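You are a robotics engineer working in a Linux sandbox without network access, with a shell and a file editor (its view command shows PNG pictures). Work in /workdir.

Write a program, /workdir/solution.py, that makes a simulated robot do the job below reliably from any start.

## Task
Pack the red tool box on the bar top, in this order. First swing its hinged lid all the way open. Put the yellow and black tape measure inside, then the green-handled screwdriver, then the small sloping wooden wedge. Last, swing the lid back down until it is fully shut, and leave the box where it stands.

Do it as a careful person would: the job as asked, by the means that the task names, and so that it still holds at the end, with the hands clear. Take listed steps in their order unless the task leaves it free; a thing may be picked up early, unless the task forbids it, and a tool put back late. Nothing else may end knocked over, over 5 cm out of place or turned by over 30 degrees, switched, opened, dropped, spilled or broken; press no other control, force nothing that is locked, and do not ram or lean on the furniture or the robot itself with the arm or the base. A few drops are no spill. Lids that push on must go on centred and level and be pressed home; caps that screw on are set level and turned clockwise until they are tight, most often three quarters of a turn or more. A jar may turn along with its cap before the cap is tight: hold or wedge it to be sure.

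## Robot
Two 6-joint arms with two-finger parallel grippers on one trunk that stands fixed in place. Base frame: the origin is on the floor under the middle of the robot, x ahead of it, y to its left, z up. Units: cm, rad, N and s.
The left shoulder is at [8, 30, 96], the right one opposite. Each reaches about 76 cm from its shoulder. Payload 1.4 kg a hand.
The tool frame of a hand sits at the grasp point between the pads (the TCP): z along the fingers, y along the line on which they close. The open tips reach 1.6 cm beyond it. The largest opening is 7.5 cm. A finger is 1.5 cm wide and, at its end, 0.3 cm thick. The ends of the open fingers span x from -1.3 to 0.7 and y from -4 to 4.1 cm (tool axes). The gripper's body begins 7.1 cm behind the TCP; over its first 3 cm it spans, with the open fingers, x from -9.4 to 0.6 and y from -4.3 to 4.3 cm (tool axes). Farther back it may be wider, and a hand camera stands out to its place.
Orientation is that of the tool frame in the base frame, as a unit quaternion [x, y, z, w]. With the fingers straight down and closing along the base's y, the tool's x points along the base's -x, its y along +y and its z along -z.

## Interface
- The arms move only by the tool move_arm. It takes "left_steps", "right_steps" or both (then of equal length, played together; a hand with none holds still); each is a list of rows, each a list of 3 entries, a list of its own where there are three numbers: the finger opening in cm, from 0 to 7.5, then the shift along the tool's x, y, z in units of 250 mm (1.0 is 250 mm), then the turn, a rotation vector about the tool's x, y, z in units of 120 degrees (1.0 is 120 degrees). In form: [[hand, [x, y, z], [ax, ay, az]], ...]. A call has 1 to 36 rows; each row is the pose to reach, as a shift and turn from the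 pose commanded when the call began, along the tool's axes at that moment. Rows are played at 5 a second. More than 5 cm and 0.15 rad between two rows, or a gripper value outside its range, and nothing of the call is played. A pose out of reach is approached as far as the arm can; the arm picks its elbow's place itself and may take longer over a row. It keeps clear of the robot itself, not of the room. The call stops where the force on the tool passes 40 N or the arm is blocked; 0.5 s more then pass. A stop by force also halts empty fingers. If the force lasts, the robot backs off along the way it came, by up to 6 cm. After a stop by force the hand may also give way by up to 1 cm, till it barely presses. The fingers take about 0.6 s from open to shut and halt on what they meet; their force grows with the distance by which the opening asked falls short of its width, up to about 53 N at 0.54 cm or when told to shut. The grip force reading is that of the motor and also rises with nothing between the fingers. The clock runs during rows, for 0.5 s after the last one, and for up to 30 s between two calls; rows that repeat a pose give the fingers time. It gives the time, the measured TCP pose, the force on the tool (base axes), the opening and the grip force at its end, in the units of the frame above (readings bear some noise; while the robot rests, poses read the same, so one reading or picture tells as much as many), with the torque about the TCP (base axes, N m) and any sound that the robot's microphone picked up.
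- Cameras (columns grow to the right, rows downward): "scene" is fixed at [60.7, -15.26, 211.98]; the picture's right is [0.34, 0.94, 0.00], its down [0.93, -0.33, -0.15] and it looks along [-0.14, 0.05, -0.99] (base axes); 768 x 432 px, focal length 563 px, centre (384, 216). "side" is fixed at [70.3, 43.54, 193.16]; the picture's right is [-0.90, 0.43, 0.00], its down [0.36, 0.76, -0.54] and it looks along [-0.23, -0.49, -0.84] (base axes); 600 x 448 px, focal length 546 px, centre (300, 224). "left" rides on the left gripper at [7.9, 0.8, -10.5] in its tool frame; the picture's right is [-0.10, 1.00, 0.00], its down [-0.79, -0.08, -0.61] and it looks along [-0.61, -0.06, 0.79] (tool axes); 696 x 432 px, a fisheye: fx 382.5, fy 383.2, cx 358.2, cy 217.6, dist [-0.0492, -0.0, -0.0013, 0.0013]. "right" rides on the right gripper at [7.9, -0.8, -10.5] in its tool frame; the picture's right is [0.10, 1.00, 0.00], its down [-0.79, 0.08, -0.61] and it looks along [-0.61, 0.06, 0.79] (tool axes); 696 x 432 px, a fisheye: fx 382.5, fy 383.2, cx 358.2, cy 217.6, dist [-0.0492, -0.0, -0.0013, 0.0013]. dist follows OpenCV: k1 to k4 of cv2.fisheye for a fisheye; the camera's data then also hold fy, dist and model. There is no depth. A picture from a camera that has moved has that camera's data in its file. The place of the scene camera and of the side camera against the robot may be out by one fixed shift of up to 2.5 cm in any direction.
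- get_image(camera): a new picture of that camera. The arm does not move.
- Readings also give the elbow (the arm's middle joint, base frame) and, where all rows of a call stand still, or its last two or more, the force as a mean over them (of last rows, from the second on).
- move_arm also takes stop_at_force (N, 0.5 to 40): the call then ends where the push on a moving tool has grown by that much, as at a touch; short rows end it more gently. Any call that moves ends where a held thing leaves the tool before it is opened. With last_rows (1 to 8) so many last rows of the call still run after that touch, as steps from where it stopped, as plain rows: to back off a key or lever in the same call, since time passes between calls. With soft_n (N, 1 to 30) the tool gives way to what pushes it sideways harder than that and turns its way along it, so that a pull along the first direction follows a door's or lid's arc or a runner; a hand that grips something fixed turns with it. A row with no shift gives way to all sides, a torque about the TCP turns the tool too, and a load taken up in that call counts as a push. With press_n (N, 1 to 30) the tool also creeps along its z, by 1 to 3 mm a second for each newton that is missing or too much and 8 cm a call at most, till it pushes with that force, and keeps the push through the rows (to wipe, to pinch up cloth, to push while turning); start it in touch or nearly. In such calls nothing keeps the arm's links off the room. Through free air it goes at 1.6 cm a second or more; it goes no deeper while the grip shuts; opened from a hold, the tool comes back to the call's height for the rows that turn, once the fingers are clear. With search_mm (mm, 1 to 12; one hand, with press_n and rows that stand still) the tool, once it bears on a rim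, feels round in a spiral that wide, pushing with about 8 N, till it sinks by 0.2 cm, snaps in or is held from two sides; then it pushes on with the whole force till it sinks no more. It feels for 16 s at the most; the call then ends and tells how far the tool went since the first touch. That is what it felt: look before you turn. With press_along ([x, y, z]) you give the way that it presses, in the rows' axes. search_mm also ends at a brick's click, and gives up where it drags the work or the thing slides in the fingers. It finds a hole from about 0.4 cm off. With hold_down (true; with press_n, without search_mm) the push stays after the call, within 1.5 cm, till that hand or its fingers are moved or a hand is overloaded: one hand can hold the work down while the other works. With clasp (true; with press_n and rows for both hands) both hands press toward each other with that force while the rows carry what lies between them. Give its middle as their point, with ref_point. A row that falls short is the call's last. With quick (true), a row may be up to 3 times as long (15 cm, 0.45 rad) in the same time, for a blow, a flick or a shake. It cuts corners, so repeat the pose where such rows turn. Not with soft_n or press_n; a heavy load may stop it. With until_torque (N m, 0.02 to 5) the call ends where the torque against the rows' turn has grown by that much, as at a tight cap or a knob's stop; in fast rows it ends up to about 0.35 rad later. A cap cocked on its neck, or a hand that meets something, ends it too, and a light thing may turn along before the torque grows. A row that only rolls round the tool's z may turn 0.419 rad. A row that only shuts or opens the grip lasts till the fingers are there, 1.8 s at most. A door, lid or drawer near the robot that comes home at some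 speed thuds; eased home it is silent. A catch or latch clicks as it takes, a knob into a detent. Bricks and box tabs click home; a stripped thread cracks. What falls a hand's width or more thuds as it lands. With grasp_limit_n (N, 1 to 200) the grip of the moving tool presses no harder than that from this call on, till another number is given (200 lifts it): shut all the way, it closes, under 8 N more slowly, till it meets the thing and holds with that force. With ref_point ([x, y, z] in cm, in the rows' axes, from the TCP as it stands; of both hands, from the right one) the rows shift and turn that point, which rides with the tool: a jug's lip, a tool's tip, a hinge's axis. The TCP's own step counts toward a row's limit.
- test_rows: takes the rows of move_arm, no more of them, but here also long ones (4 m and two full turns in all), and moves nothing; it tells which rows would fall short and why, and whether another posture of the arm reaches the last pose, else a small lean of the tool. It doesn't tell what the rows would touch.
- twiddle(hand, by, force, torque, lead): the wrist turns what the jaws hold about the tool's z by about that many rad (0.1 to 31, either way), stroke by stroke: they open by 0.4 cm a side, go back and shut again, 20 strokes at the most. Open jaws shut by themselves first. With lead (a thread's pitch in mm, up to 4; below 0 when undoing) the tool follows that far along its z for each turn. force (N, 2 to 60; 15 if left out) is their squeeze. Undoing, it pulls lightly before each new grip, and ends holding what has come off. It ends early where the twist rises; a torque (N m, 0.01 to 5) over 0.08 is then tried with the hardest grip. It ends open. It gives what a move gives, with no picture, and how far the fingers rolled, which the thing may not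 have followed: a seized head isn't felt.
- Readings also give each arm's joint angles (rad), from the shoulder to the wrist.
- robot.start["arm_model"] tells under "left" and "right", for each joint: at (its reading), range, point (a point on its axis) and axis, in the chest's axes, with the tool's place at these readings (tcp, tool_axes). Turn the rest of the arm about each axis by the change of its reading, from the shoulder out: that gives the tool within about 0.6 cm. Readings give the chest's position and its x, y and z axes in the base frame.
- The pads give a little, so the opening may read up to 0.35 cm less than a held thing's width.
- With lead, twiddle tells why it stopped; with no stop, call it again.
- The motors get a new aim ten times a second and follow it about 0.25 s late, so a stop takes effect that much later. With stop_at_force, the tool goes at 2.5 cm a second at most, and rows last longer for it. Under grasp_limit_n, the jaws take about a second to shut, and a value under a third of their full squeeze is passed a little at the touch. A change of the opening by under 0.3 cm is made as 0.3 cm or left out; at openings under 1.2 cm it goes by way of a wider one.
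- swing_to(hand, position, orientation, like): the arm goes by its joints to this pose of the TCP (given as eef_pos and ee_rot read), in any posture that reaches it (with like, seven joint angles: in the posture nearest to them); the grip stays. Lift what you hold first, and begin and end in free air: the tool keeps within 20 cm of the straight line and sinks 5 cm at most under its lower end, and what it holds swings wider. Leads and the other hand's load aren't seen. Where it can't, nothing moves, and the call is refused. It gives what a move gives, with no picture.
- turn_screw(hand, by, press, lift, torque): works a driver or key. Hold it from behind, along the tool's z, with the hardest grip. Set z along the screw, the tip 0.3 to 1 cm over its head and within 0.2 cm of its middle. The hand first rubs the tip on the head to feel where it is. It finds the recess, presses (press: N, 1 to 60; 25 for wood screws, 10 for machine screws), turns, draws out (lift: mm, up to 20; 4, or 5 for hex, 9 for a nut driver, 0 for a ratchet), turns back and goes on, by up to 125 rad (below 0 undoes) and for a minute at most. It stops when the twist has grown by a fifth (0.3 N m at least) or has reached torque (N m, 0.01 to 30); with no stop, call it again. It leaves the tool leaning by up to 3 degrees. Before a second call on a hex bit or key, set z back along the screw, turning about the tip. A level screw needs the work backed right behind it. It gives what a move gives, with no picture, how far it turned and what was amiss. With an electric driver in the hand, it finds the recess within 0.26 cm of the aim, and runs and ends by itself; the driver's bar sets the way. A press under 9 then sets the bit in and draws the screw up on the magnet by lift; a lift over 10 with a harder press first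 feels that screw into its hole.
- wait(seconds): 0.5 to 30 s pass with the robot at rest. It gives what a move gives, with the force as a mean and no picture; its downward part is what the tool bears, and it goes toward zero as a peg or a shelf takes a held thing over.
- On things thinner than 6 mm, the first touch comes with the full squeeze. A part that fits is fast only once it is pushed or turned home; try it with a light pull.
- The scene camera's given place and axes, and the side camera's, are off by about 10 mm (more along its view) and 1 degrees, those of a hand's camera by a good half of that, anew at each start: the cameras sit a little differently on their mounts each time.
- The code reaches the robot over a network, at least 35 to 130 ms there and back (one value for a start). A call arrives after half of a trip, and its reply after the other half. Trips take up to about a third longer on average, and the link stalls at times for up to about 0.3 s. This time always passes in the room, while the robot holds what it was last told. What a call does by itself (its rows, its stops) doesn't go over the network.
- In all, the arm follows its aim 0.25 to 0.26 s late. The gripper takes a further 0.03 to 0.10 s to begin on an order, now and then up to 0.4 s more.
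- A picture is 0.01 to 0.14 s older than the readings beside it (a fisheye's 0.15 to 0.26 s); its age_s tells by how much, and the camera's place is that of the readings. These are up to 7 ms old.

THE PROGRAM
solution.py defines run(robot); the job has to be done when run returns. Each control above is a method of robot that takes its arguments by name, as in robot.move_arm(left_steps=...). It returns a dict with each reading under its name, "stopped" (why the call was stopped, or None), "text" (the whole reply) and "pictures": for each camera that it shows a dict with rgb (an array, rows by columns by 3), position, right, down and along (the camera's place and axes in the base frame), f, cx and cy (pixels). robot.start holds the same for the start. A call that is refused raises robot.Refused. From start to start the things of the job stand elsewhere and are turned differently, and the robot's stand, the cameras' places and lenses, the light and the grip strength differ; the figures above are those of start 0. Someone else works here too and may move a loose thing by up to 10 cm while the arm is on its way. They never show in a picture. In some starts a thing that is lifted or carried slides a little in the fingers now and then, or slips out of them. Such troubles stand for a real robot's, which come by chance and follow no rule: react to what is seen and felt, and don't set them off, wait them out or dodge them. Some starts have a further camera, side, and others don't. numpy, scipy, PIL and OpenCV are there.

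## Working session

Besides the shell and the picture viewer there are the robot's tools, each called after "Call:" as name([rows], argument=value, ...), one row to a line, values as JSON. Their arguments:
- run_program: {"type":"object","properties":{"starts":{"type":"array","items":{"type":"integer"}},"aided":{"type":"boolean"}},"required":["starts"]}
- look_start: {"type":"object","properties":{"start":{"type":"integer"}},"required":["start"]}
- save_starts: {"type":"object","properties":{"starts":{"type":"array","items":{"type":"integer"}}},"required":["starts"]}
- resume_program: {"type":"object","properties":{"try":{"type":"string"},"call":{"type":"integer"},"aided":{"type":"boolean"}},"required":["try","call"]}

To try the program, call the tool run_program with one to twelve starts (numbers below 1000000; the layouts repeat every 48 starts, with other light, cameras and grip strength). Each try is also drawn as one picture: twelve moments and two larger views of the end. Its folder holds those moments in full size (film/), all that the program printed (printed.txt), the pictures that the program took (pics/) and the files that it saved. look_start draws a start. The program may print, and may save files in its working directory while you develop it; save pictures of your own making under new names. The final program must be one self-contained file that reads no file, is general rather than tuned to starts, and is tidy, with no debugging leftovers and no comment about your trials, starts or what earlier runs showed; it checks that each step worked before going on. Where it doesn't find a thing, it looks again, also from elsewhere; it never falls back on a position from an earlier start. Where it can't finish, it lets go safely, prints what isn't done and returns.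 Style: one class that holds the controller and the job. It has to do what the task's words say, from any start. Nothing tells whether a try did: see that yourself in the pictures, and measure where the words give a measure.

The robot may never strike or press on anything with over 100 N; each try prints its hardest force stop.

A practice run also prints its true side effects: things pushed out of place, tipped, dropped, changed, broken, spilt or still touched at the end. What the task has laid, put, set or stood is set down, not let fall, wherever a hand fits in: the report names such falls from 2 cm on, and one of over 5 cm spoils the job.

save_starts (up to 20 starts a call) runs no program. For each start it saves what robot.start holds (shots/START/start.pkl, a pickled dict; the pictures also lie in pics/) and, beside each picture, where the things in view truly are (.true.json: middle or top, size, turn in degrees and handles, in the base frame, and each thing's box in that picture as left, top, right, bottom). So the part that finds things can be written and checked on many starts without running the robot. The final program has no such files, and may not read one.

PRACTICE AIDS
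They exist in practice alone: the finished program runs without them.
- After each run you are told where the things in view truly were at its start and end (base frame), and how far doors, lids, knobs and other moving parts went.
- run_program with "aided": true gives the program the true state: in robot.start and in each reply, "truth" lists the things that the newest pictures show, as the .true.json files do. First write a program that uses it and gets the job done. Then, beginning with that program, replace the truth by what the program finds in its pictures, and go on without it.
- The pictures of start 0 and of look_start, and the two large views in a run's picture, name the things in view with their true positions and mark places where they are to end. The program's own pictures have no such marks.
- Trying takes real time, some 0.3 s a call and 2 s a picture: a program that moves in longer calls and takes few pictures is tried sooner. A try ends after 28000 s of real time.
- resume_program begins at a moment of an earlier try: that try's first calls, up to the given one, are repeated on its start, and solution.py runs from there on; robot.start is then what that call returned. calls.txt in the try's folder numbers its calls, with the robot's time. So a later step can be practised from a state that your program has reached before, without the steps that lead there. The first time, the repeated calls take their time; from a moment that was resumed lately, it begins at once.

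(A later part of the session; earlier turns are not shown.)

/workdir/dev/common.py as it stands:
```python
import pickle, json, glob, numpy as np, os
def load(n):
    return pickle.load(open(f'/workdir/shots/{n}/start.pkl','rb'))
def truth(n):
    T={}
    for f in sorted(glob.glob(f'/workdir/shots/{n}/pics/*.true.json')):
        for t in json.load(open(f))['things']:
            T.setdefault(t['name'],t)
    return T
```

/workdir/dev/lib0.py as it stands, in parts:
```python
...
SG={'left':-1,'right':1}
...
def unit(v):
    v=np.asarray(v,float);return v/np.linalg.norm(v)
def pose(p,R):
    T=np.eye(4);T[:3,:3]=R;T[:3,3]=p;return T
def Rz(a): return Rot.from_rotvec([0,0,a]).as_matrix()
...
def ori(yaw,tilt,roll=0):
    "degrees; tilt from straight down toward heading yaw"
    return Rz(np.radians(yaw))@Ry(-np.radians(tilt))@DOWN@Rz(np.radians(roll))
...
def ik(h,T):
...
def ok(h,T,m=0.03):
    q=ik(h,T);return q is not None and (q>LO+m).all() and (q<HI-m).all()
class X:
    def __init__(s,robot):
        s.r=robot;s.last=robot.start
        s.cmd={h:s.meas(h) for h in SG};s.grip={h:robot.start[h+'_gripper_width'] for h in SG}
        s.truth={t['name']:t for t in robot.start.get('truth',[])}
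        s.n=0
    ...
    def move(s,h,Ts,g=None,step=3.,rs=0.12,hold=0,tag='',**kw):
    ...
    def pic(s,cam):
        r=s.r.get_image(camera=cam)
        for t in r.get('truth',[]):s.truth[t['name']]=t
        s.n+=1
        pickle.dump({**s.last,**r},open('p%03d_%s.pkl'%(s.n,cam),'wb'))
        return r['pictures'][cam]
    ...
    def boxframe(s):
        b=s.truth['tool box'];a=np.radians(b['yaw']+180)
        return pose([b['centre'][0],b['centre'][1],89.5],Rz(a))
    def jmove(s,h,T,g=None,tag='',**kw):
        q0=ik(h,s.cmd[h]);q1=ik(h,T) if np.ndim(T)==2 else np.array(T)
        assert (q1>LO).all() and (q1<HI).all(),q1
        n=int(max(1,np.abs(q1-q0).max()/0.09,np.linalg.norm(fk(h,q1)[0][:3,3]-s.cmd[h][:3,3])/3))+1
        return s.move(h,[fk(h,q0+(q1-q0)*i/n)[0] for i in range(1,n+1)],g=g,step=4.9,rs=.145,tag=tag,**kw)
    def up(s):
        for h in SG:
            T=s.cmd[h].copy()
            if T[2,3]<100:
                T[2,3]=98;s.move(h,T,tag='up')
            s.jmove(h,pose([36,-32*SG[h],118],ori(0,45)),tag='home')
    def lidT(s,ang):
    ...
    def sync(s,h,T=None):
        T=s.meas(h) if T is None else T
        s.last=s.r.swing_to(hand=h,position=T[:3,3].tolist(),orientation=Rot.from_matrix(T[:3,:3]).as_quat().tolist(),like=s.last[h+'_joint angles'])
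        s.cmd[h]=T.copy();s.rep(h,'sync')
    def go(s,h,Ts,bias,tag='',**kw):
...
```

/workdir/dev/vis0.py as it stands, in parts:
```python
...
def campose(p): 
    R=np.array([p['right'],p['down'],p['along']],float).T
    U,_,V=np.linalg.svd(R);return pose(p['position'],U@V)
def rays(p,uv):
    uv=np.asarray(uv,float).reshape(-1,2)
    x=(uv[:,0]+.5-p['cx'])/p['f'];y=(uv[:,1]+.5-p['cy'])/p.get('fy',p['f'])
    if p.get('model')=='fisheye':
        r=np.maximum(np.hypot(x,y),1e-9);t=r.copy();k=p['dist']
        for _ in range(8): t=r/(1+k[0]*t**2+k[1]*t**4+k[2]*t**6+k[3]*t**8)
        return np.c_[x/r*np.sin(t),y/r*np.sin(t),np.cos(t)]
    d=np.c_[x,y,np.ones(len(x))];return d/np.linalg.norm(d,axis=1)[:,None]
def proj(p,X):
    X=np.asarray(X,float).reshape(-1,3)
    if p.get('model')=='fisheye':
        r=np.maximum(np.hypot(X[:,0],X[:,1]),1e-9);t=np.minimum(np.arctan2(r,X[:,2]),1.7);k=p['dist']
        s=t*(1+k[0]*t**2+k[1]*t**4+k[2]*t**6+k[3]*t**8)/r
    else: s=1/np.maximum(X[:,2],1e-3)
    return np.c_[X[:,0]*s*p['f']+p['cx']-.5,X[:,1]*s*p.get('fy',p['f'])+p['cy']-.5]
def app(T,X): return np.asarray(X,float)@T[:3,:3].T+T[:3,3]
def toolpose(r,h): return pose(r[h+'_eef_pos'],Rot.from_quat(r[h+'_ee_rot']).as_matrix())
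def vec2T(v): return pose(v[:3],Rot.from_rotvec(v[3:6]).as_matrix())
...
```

View /workdir/dev/c.jpg

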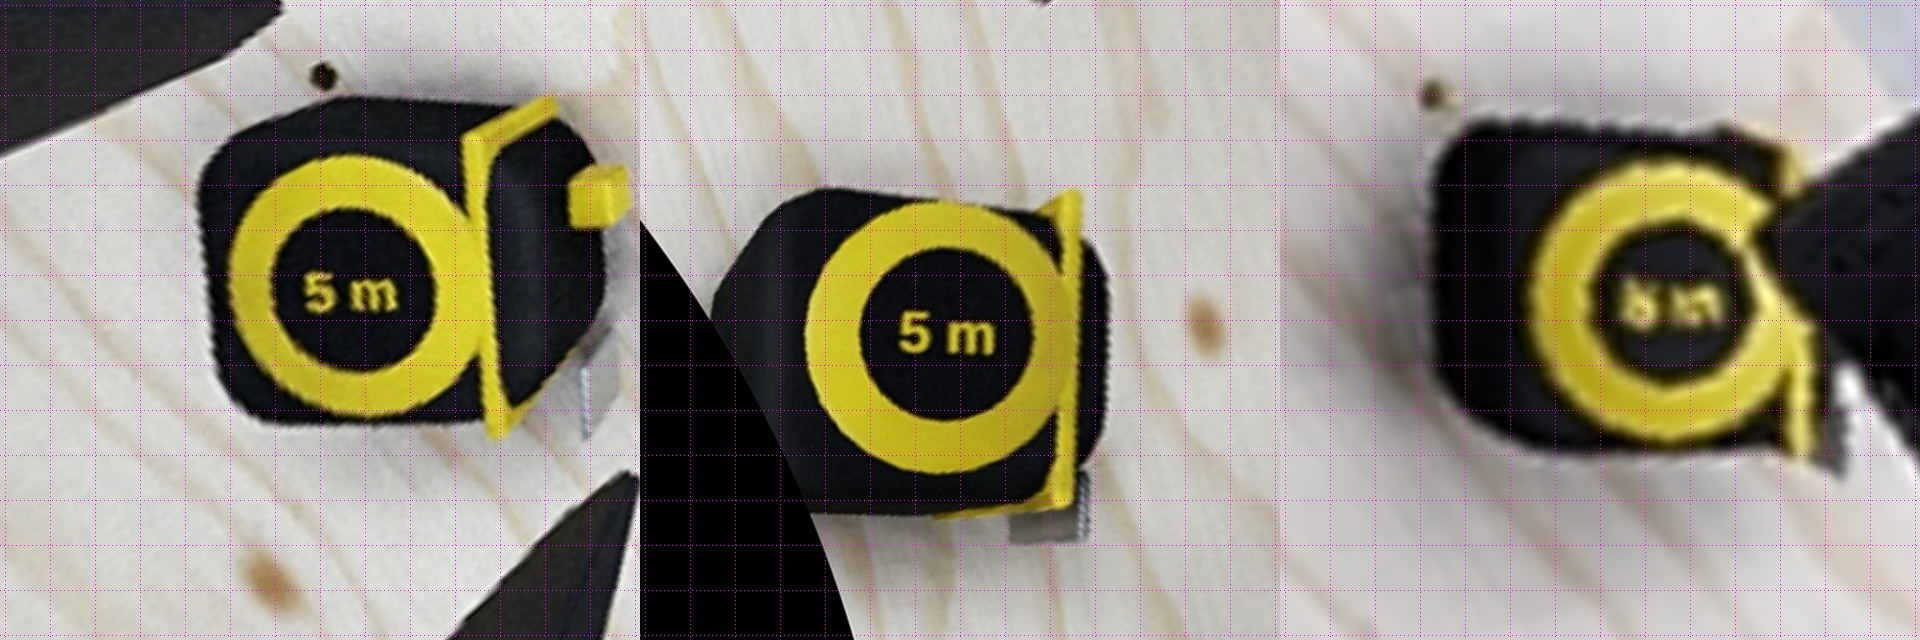

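```bash
cd /workdir/dev; cat >> vis0.py <<'E'
class Solid:
    def __init__(s,pts):
        H=ConvexHull(pts,qhull_options='QJ Pp');s.v=np.asarray(pts,float);s.eq=H.equations
        E=[(i,j,*np.delete(H.simplices[i],k)) for i,nb in enumerate(H.neighbors) for k,j in enumerate(nb) if i<j]
        s.E=np.array(E);s.mid=s.v[H.vertices].mean(0)
    def planes(s,c):
        f=s.eq[:,:3]@c+s.eq[:,3]>0
        E=s.E[f[s.E[:,0]]!=f[s.E[:,1]]]
        A=s.v[E[:,2]]-c;B=s.v[E[:,3]]-c
        m=np.cross(A,B);m/=np.linalg.norm(m,axis=1)[:,None]+1e-12
        return m*-np.sign(m@(s.mid-c))[:,None],E[:,2:]
    def dist(s,T,d,nrm=None):
        "T camera in solid frame"
        m,_=s.planes(T[:3,3])
        if not len(m): return np.zeros(len(d))
        m=m@T[:3,:3];D=d@m.T
        if nrm is not None: D=np.where(nrm@m.T>0.5,D,-1)
        return D.max(1)
def ring(a,b,r,z,n=5):
    t=np.linspace(0,np.pi/2,n);q=np.c_[a-r+r*np.cos(t),b-r+r*np.sin(t)]
    q=np.vstack([q*[i,j] for i in(1,-1) for j in (1,-1)]);return np.c_[q,np.full(len(q),z)]
def outline(p,mask,bad=None,n=250):
    "boundary rays + outward normals"
    m=cv2.GaussianBlur(mask.astype('f4'),(0,0),2.0)
    cs,_=cv2.findContours(mask.astype('u1'),cv2.RETR_EXTERNAL,cv2.CHAIN_APPROX_NONE)
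    if not cs: return np.zeros((0,3)),np.zeros((0,3)),np.zeros((0,2))
    c=np.vstack([k[:,0] for k in cs]);H,W=mask.shape
    k=(c[:,0]>2)&(c[:,0]<W-3)&(c[:,1]>2)&(c[:,1]<H-3)
    if bad is not None:k&=~bad[c[:,1],c[:,0]]
    c=c[k];c=c[::max(1,len(c)//n)]
    g=-np.c_[m[c[:,1],c[:,0]+1]-m[c[:,1],c[:,0]-1],m[c[:,1]+1,c[:,0]]-m[c[:,1]-1,c[:,0]]]
    g/=np.linalg.norm(g,axis=1)[:,None]+1e-9
    uv=c+0.45*g
    d=rays(p,uv);t=rays(p,uv+np.c_[-g[:,1],g[:,0]])-d;nr=np.cross(t,d);nr/=np.linalg.norm(nr,axis=1)[:,None]+1e-12
    nr*=np.sign(np.sum(nr*(rays(p,uv+g)-d),1))[:,None]
    return d,nr,uv
def draw(im,p,solid,T,col):
    m,E=solid.planes(T[:3,3]);inv=np.linalg.inv(T)
    for a,b in E:
        X=app(inv,np.linspace(solid.v[a],solid.v[b],12))
        k=im.shape[1]/p['rgb'].shape[1]
        cv2.polylines(im,[(((proj(p,X)+.5)*k-.5)*16).astype('i4')],False,col,1,cv2.LINE_AA,4)
def redmask(rgb):
    f=cv2.GaussianBlur(rgb.astype('f4'),(0,0),0.8);r,g,b=f[...,0],f[...,1],f[...,2]
    return (r>1.55*g+8)&(r>1.3*b+5)&(g<b+0.3*(r-b))
E
python3 - <<'E'
from vis0 import *
from PIL import Image
# finger silhouettes: median darkness over the starts, and its spread
for h in SG:
    D=np.array([load(n)['pictures'][h]['rgb'].max(2)<70 for n in range(48)])
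    np.save('fd_%s.npy'%h,D.mean(0))
a=np.hstack([np.load('fd_%s.npy'%h) for h in SG])
ims=[]
for n in (3,7,12,22):
    p=load(n)['pictures'];ims.append(np.hstack([p['left']['rgb'],p['right']['rgb']]))
top=np.dstack([a*255]*3).astype('u1')
im=np.vstack([top]+[np.hstack([cv2.resize(i,(696,216),interpolation=cv2.INTER_AREA) for i in ims[k:k+2]]) for k in (0,2)])
Image.fromarray(im).save('c.jpg',quality=90)
E
```

```text
(no output)
```

View /workdir/dev/c.jpg

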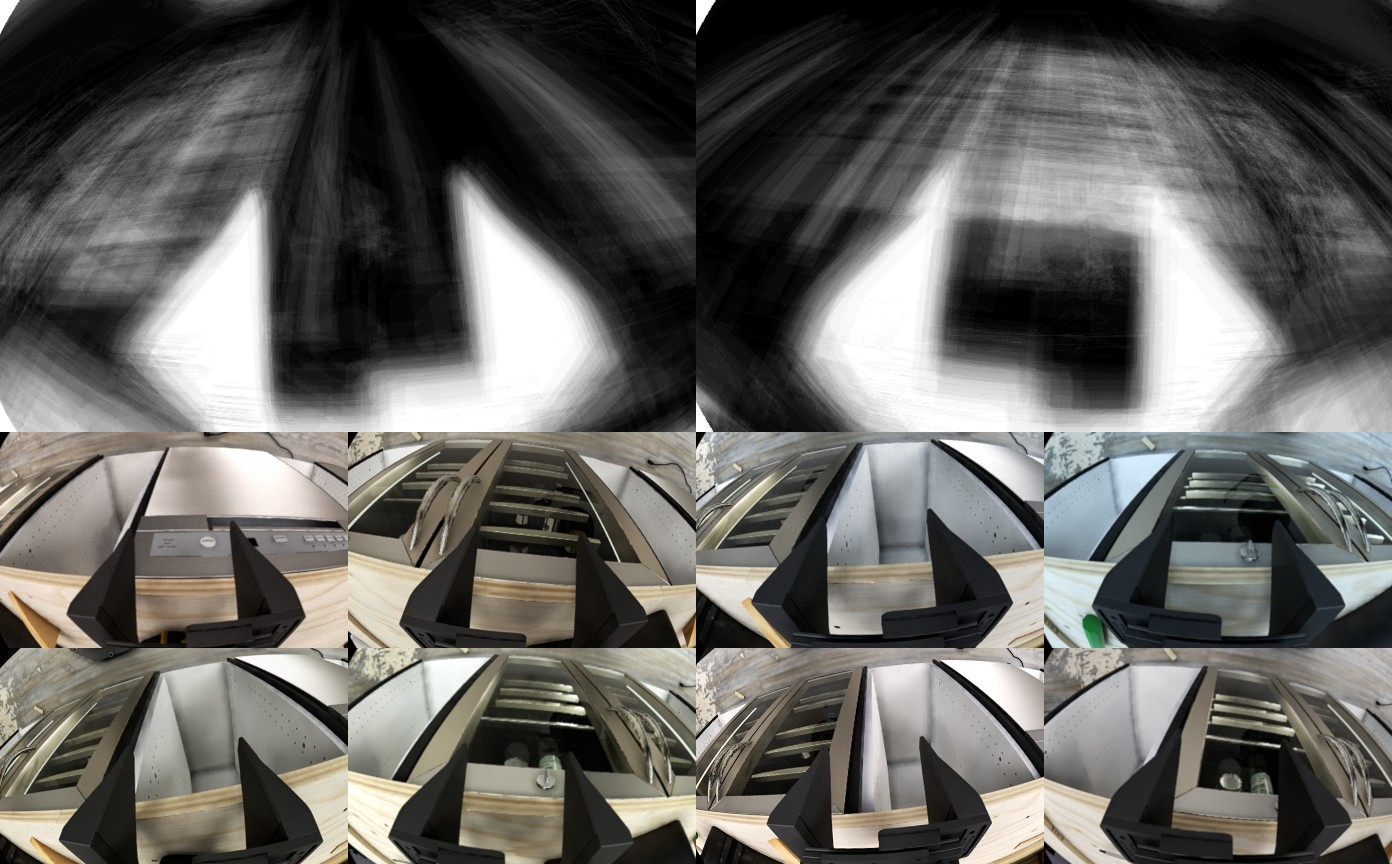

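```bash
cd /workdir/dev; sed -i "s/s.grip={h:robot.start\[h+'_gripper_width'\] for h in SG}/s.grip={h:7.5 for h in SG}/; s/s.move(h,T,tag='up')/s.move(h,T)/; s/ori(0,45)),tag='home')/ori(0,45)))/; s/s.rep(h,'sync')/s.rep(h,'')/" lib0.py; cat > e5.py <<'E'
def run(robot):
    x=X(robot);B=x.boxframe();x.up();tr=dict(x.truth)
    home={h:pose([36,-32*SG[h],118],ori(0,45)) for h in SG}
    for h in SG: x.sync(h,home[h])
    x.pic('left');x.pic('right')
    rng=np.random.default_rng(int(B[1,3]*10)%1000)
    for h in SG:
        x.jmove(h,pose([42,-28*SG[h],122],ori(8*SG[h],70)));x.pic(h)
        if h=='left':
            for g in (3.5,0,7.5): x.move(h,x.cmd[h],g=g,hold=4);x.pic(h)
        n=0
        while n<9:
            p=np.array([rng.uniform(25,55),-SG[h]*rng.uniform(-5,40),rng.uniform(104,128)])
            b=np.linalg.inv(B)@[*p,1]
            if abs(b[0])<30 and abs(b[1])<21 and b[2]<30: continue
            T=pose(p,ori(rng.uniform(-70,70),rng.uniform(10,80),rng.uniform(-100,100)))
            if not ok(h,T,.12):continue
            c=(T@[7.9,0,-10.5,1])[:3];d=T[:3,:3].T@unit(B[:3,3]+[0,0,10]-c)
            if d@unit([-.45,0,.9])<.96 or abs(T[1,3]-16.6*T[1,2])>45 or (T[1,3]-16.6*T[1,2])*SG[h]>0: continue
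            x.jmove(h,T);x.pic(h);n+=1
            if p[2]<112: x.jmove(h,home[h])
        x.jmove(h,home[h])
    sd=tr['cross head screwdriver'];a=np.radians(sd['yaw'])
    tg=[('left',np.array(tr['tape measure']['centre'])),('left',np.array(tr['pine wedge']['centre'])),('right',np.array(sd['centre'])-5.5*np.array([np.cos(a),np.sin(a),0]))]
    for h,p in tg:
        for d,roll in ((14,0),(8,50),(8,-50),(7,0)):
            yaw=np.degrees(np.arctan2(p[1]+30*SG[h],p[0]-6))
            for t in range(0,40,3):
                R=ori(yaw,t,roll);T=pose(p-d*R[:,2],R)
                if ok(h,T,.12): break
            else: continue
            if roll and p is tg[1][1]: continue
            x.jmove(h,T);x.pic(h)
        x.jmove(h,home[h])
    x.jmove('left',pose([42,10,125],ori(-25,85)))
    x.jmove('right',pose([30,-17,122],ori(80,70)))
    x.pic('right')
    x.jmove('left',pose([42,10,125],ori(-25,85,90)))
    x.pic('right')
    x.jmove('left',pose([42,10,125],ori(-25,85,-90)))
    x.pic('right')
E
python3 -c "
from lib0 import *
print(ik('right',pose([30,-17,122],ori(80,70))),ik('right',pose([42,-28,122],ori(8,70))))"; cat lib0.py e5.py > ../solution.py
```

```text
[-0.04 -0.08  1.18  1.69  0.37 -1.2 ] [ 0.   -0.32  1.58  0.67  1.44 -0.05]
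```

Call:
run_program(starts=[10,2,14], aided=true)

```text
start 10: the program crashed; ended at 148 s after 88 calls; force stops 0; side effects: none; picture: runs/010_start10/film.png
truly, at the start (base frame, cm): tool box lid middle [57.9, 10.9, 106.2], turned to -0.0 degrees (shut 0.0, open 105.0); tape measure middle [46.6, 51.2, 91.7], turned 144.0 degrees; tool box middle [58.0, 10.8, 95.6], turned -150.0 degrees; cross head screwdriver middle [48.9, -25.7, 90.8], turned 146.0 degrees; pine wedge middle [43.4, 27.1, 92.0], turned 30.0 degrees; cooler door lock middle [35.1, -32.0, 85.1], turned to 0.0 degrees (shut 90.0, open 0.0); tape measure lock middle [42.1, 53.0, 91.7], slid to 0.0 (shut 0.0, open 1.3); dishwasher start button middle [35.0, 58.0, 81.9], slid to -0.0 (shut 0.0, open 0.2); mixer bottle middle [53.0, -27.0, 70.4], turned -50.0 degrees; tape hook middle [45.2, 56.6, 91.7], slid to -0.0 (shut 0.0, open 60.0); drink can middle [57.9, -35.3, 65.4], turned -90.0 degrees; cancel button middle [35.0, 67.5, 81.5], slid to -0.0 (shut 0.0, open 0.2); cooler can door middle [37.2, -31.4, 49.4], turned to 0.0 degrees (shut 0.0, open 100.0); beer bottle middle [56.1, 7.2, 64.9], turned -90.0 degrees; rinse program button middle [35.0, 72.4, 81.5], slid to -0.0 (shut 0.0, open 0.2)
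truly, at the end (base frame, cm): tool box lid middle [57.9, 10.9, 106.2], turned to -0.0 degrees (shut 0.0, open 105.0); tape measure middle [46.6, 51.2, 91.7], turned 144.0 degrees; tool box middle [58.0, 10.8, 95.6], turned -150.0 degrees; cross head screwdriver middle [48.9, -25.7, 90.8], turned 146.0 degrees; pine wedge middle [43.4, 27.1, 92.0], turned 30.0 degrees; cooler door lock middle [35.1, -32.0, 85.1], turned to 0.0 degrees (shut 90.0, open 0.0)
truly, parts that move: tool box lid turns from 0 (shut) to 105 (open) degrees: -0 at the start, -0 to -0 on the way, -0 at the end; cooler door lock turns from 90 (shut) to 0 (open) degrees: 0 at the start, 0 to 0 on the way, 0 at the end; tape measure lock slides from 0 (shut) to 13 (open) mm: 0 at the start, 0 to 0 on the way, 0 at the end; dishwasher start button slides from 0 (shut) to 2 (open) mm: -0 at the start, -0 to -0 on the way, -0 at the end; tape hook slides from 0 (shut) to 600 (open) mm: -0 at the start, -0 to -0 on the way, -0 at the end; cancel button slides from 0 (shut) to 2 (open) mm: -0 at the start, -0 to -0 on the way, -0 at the end; cooler can door turns from 0 (shut) to 100 (open) degrees: 0 at the start, 0 to 0 on the way, 0 at the end; rinse program button slides from 0 (shut) to 2 (open) mm: -0 at the start, -0 to -0 on the way, -0 at the end
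Traceback (most recent call last):
  File "solution.py", line 159, in run
    x.jmove('right',pose([30,-17,122],ori(80,70)))
    ~~~~~~~^^^^^^^^^^^^^^^^^^^^^^^^^^^^^^^^^^^^^^^
  File "solution.py", line 94, in jmove
    assert (q1>LO).all() and (q1<HI).all(),q1
           ^^^^^^^^^^^^^^^^^^^^^^^^^^^^^^^
AssertionError: [-0.04 -0.08  1.18  1.69  0.37 -1.2 ]

start 2: the program crashed; ended at 154 s after 85 calls; force stops 0; side effects: none; picture: runs/010_start2/film.png
truly, at the start (base frame, cm): tool box lid middle [52.9, -3.0, 106.2], turned to -0.0 degrees (shut 0.0, open 105.0); tape measure middle [56.5, 26.1, 91.7], turned -69.0 degrees; tool box middle [53.0, -3.1, 95.6], turned -150.0 degrees; cross head screwdriver middle [42.3, -38.0, 90.8], turned -161.0 degrees; pine wedge middle [38.4, 13.2, 92.0], turned 30.0 degrees; tape hook middle [54.8, 20.8, 91.7], slid to -0.0 (shut 0.0, open 60.0); cooler door lock middle [30.1, -22.0, 85.1], turned to 0.0 degrees (shut 90.0, open 0.0); tape measure lock middle [59.3, 22.2, 91.7], slid to 0.0 (shut 0.0, open 1.3); dishwasher start button middle [30.0, 68.0, 81.9], slid to -0.0 (shut 0.0, open 0.2)
truly, at the end (base frame, cm): tool box lid middle [52.9, -3.0, 106.2], turned to -0.0 degrees (shut 0.0, open 105.0); tape measure middle [56.5, 26.1, 91.7], turned -69.0 degrees; tool box middle [53.0, -3.1, 95.6], turned -150.0 degrees; cross head screwdriver middle [42.3, -38.0, 90.8], turned -161.0 degrees; pine wedge middle [38.4, 13.2, 92.0], turned 30.0 degrees; cooler door lock middle [30.1, -22.0, 85.1], turned to 0.0 degrees (shut 90.0, open 0.0); tape hook middle [54.8, 20.8, 91.7], slid to -0.0 (shut 0.0, open 60.0); tape measure lock middle [59.3, 22.2, 91.7], slid to 0.0 (shut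 0.0, open 1.3)
truly, parts that move: tool box lid turns from 0 (shut) to 105 (open) degrees: -0 at the start, -0 to -0 on the way, -0 at the end; tape hook slides from 0 (shut) to 600 (open) mm: -0 at the start, -0 to -0 on the way, -0 at the end; cooler door lock turns from 90 (shut) to 0 (open) degrees: 0 at the start, 0 to 0 on the way, 0 at the end; tape measure lock slides from 0 (shut) to 13 (open) mm: 0 at the start, 0 to 0 on the way, 0 at the end; dishwasher start button slides from 0 (shut) to 2 (open) mm: -0 at the start, -0 to -0 on the way, -0 at the end; cooler top wine rack slides from 0 (shut) to 300 (open) mm: 0 at the start, 0 to 0 on the way, 0 at the end; half driven screw slides from 0 (shut) to 16 (open) mm: 9.6 at the start, 9.6 to 9.6 on the way, 9.6 at the end; cooler fourth wine rack slides from 0 (shut) to 300 (open) mm: 0 at the start, 0 to 0 on the way, 0 at the end
Traceback (most recent call last):
  File "solution.py", line 159, in run
    x.jmove('right',pose([30,-17,122],ori(80,70)))
    ~~~~~~~^^^^^^^^^^^^^^^^^^^^^^^^^^^^^^^^^^^^^^^
  File "solution.py", line 94, in jmove
    assert (q1>LO).all() and (q1<HI).all(),q1
           ^^^^^^^^^^^^^^^^^^^^^^^^^^^^^^^
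AssertionError: [-0.04 -0.08  1.18  1.69  0.37 -1.2 ]

start 14: the program crashed; ended at 145 s after 87 calls; force stops 0; side effects: none; picture: runs/010_start14/film.png
truly, at the start (base frame, cm): tool box lid middle [67.9, -9.8, 106.2], turned to -0.0 degrees (shut 0.0, open 105.0); tape measure middle [52.0, 28.7, 91.7], turned -176.0 degrees; tool box middle [68.0, -9.9, 95.6], turned -150.0 degrees; cross head screwdriver middle [54.6, -44.6, 90.8], turned 164.0 degrees; pine wedge middle [53.4, 6.4, 92.0], turned 30.0 degrees; tape hook middle [47.4, 31.9, 91.7], slid to -0.0 (shut 0.0, open 60.0); tape measure lock middle [47.4, 27.2, 91.7], slid to 0.0 (shut 0.0, open 1.3); cooler door lock middle [45.1, -47.0, 85.1], turned to 0.0 degrees (shut 90.0, open 0.0); cancel button middle [45.0, 52.5, 81.5], slid to -0.0 (shut 0.0, open 0.2); rinse program button middle [45.0, 57.4, 81.5], slid to -0.0 (shut 0.0, open 0.2); rapid program button middle [45.0, 59.8, 81.5], slid to -0.0 (shut 0.0, open 0.2); glass program button middle [45.0, 62.2, 81.5], slid to -0.0 (shut 0.0, open 0.2); eco program button middle [45.0, 64.5, 81.5], slid to -0.0 (shut 0.0, open 0.2); normal program button middle [45.0, 66.9, 81.5], slid to -0.0 (shut 0.0, open 0.2); cooler top wine rack middle [74.4, -17.2, 71.0], slid to 0.0 (shut 0.0, open 30.0); drink can middle [67.9, -50.3, 65.4], turned -90.0 degrees
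truly, at the end (base frame, cm): tool box lid middle [67.9, -9.8, 106.2], turned to -0.0 degrees (shut 0.0, open 105.0); tape measure middle [52.0, 28.7, 91.7], turned -176.0 degrees; tool box middle [68.0, -9.9, 95.6], turned -150.0 degrees; cross head screwdriver middle [54.6, -44.6, 90.8], turned 164.0 degrees; pine wedge middle [53.4, 6.4, 92.0], turned 30.0 degrees; tape measure lock middle [47.4, 27.2, 91.7], slid to 0.0 (shut 0.0, open 1.3); cooler door lock middle [45.1, -47.0, 85.1], turned to 0.0 degrees (shut 90.0, open 0.0); tape hook middle [47.4, 31.9, 91.7], slid to -0.0 (shut 0.0, open 60.0)
truly, parts that move: tool box lid turns from 0 (shut) to 105 (open) degrees: -0 at the start, -0 to -0 on the way, -0 at the end; tape hook slides from 0 (shut) to 600 (open) mm: -0 at the start, -0 to -0 on the way, -0 at the end; tape measure lock slides from 0 (shut) to 13 (open) mm: 0 at the start, 0 to 0 on the way, 0 at the end; cooler door lock turns from 90 (shut) to 0 (open) degrees: 0 at the start, 0 to 0 on the way, 0 at the end; cancel button slides from 0 (shut) to 2 (open) mm: -0 at the start, -0 to -0 on the way, -0 at the end; rinse program button slides from 0 (shut) to 2 (open) mm: -0 at the start, -0 to -0 on the way, -0 at the end; rapid program button slides from 0 (shut) to 2 (open) mm: -0 at the start, -0 to -0 on the way, -0 at the end; glass program button slides from 0 (shut) to 2 (open) mm: -0 at the start, -0 to -0 on the way, -0 at the end
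Traceback (most recent call last):
  File "solution.py", line 159, in run
    x.jmove('right',pose([30,-17,122],ori(80,70)))
    ~~~~~~~^^^^^^^^^^^^^^^^^^^^^^^^^^^^^^^^^^^^^^^
  File "solution.py", line 94, in jmove
    assert (q1>LO).all() and (q1<HI).all(),q1
           ^^^^^^^^^^^^^^^^^^^^^^^^^^^^^^^
AssertionError: [-0.04 -0.08  1.18  1.69  0.37 -1.2 ]
```

```bash
cd /workdir/dev; cat > fitbox.py <<'E'
from vis0 import *
from PIL import Image
def lidpts(s):
    a,b,rc,w0,w1,eh,ev,tp=s
    P=[ring(a,b,rc,w0)]
    for t in np.linspace(0,np.pi/2,5):
        i=tp+eh*(1-np.cos(t));P.append(ring(a-i,b-i,max(rc-i*.6,.2),w1-ev+ev*np.sin(t)))
    return np.vstack(P)
def bodypts(s):
    a,b,rc,ta,tb=s
    return np.vstack([ring(a,b,rc,12.3),ring(a-ta,b-tb,rc,0)])
def fingermask(run,h):
    f=[g for g in sorted(glob.glob(run+'/p*_%s.pkl'%h))][1]
    p=pickle.load(open(f,'rb'))['pictures'][h]
    m=(p['rgb'].max(2)<90)&(cv2.dilate((np.load('fd_%s.npy'%h)>.85).astype('u1'),np.ones((45,45)))>0)
    m[395:]=1
    return cv2.dilate(m.astype('u1'),np.ones((11,11)))>0
def views():
  V=[]
  for run in sorted(glob.glob('/workdir/runs/010_*')):
    n=int(run.split('start')[1]);b=truth(n)['tool box'];B=pose([*b['centre'][:2],89.5],Rz(np.radians(30)))
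    FM={h:fingermask(run,h) for h in SG}
    for f in sorted(glob.glob(run+'/p*.pkl')):
        r=pickle.load(open(f,'rb'));h=f.split('_')[-1][:-4];p=r['pictures'][h]
        if r[h+'_gripper_width']<7: continue
        p['_dead']=dead=rays(p,np.mgrid[:696,:432].T.reshape(-1,2))[:,2].reshape(432,696)<np.cos(1.03)
        bad=FM[h]|dead
        red=redmask(p['rgb'])
        k,lab,st,_=cv2.connectedComponentsWithStats(red.astype('u1'))
        red=np.isin(lab,[i for i in range(1,k) if st[i,4]>600])
        if red.sum()<9000: continue
        d,nr,uv=outline(p,red,bad,200)
        dark=(cv2.GaussianBlur(p['rgb'].max(2),(0,0),.8)<95)&~red
        dark=cv2.morphologyEx(dark.astype('u1'),cv2.MORPH_OPEN,np.ones((5,5)))
        k,lab=cv2.connectedComponents(dark);near=cv2.dilate(red.astype('u1'),np.ones((9,9)))>0
        dark=np.isin(lab,np.unique(lab[near&(dark>0)]))&(dark>0)
        d2,nr2,uv2=outline(p,dark|red,bad|near,150)
        V.append(dict(f=f,n=n,h=h,p=p,B=B,C=campose(p),tool=toolpose(r,h),q=r[h+'_joint angles'],o=(d,nr,uv),o2=(d2,nr2,uv2),dv=np.zeros(6)))
  return V
def res(v,L,Bd,dv):
    T=np.linalg.inv(v['B'])@v['C']@vec2T(dv)
    return np.r_[L.dist(T,*v['o'][:2]),Bd.dist(T,*v['o2'][:2])]*382
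def rob(r,s): return np.sign(r)*s*np.sqrt(np.log1p((r/s)**2))
def fitview(v,L,Bd,scales):
    for s in scales:
        v['dv']=least_squares(lambda x:np.r_[rob(res(v,L,Bd,x),s)*.3/s,x/[1,1,1,.08,.08,.08]],v['dv'],x_scale=[1,1,1,.03,.03,.03],max_nfev=15,diff_step=None).x
if __name__=='__main__':
    V=views();print(len(V))
    ls=np.array([20,10.4,1.8,12.4,17.8,1.5,1.5,.3]);bs=np.array([20,10.4,1.8,.8,.8])
    L,Bd=Solid(lidpts(ls)),Solid(bodypts(bs))
    for v in V: fitview(v,L,Bd,(20,6,2))
    for it in range(8):
        # joint Gauss-Newton, views eliminated
        x0=np.r_[ls,bs];free=[1,2,3,4,5,6,7,8,9,10,11,12];eps=.02
        mods=[]
        for j in free:
            x=x0.copy();x[j]+=eps;mods.append((Solid(lidpts(x[:8])),Solid(bodypts(x[8:]))))
        Hs=np.eye(len(free))*1.;g=np.zeros(len(free))
        for v in V:
            r=res(v,L,Bd,v['dv']);w=1/(1+(r/1.5)**2)
            Js=np.array([(res(v,*m,v['dv'])-r)/eps for m in mods]).T
            Jv=np.array([(res(v,L,Bd,v['dv']+np.eye(6)[j]*1e-4)-r)/1e-4 for j in range(6)]).T
            w*=(np.abs(Js).max(1)<100)
            A=Jv.T@(Jv*w[:,None])+np.diag(1/np.array([1,1,1,.08,.08,.08])**2);Bm=Js.T@(Jv*w[:,None])
            Hs+=Js.T@(Js*w[:,None])-Bm@np.linalg.solve(A,Bm.T);g+=Js.T@(w*r)-Bm@np.linalg.solve(A,Jv.T@(w*r))
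        x0[free]-=np.clip(np.linalg.solve(Hs,g),-.5,.5);ls,bs=x0[:8],x0[8:]
        L,Bd=Solid(lidpts(ls)),Solid(bodypts(bs))
        for v in V: fitview(v,L,Bd,(2,))
        print(ls,bs,np.median(np.concatenate([np.abs(res(v,L,Bd,v['dv'])) for v in V])))
    pickle.dump((V,ls,bs),open('boxfit.pkl','wb'))
    ims=[]
    for v in V[2::len(V)//9][:9]:
        im=v['p']['rgb'].copy();T=np.linalg.inv(v['B'])@v['C']@vec2T(v['dv'])
        draw(im,v['p'],L,T,(0,255,255));draw(im,v['p'],Bd,T,(0,255,0));ims.append(im)
    Image.fromarray(np.vstack([np.hstack(ims[i:i+3]) for i in (0,3,6)])).save('c.jpg',quality=88)
E
time python3 fitbox.py
```

```text
72
[20.   10.23  1.55 12.1  17.59  1.65  1.17  0.19] [20.06 10.45  1.87  0.8   0.7 ] 1.2550625133168651
[20.   10.14  1.42 11.97 17.5   2.    0.97  0.17] [20.11 10.47  2.    0.82  0.65] 1.252087938736424
[20.   10.06  1.3  11.9  17.47  2.22  0.93  0.15] [20.17 10.42  2.07  0.87  0.6 ] 1.2863536240098599
[20.   10.01  1.27 11.85 17.43  2.67  0.89  0.15] [20.19 10.41  2.16  0.88  0.56] 1.2964388326149678
[20.    9.99  1.27 11.83 17.4   3.14  0.82  0.15] [20.2  10.42  2.22  0.88  0.55] 1.3077940441156706
[20.    9.97  1.3  11.79 17.32  3.52  0.74  0.17] [20.21 10.41  2.31  0.88  0.52] 1.313377489354905
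[20.    9.95  1.27 11.78 17.33  3.8   0.74  0.16] [20.23 10.39  2.32  0.91  0.51] 1.3190411449502455
[20.    9.94  1.24 11.77 17.31  3.85  0.71  0.17] [20.23 10.39  2.33  0.92  0.51] 1.3242976116843312
real	0m33.926s
user	0m32.579s
sys	0m1.631s
```

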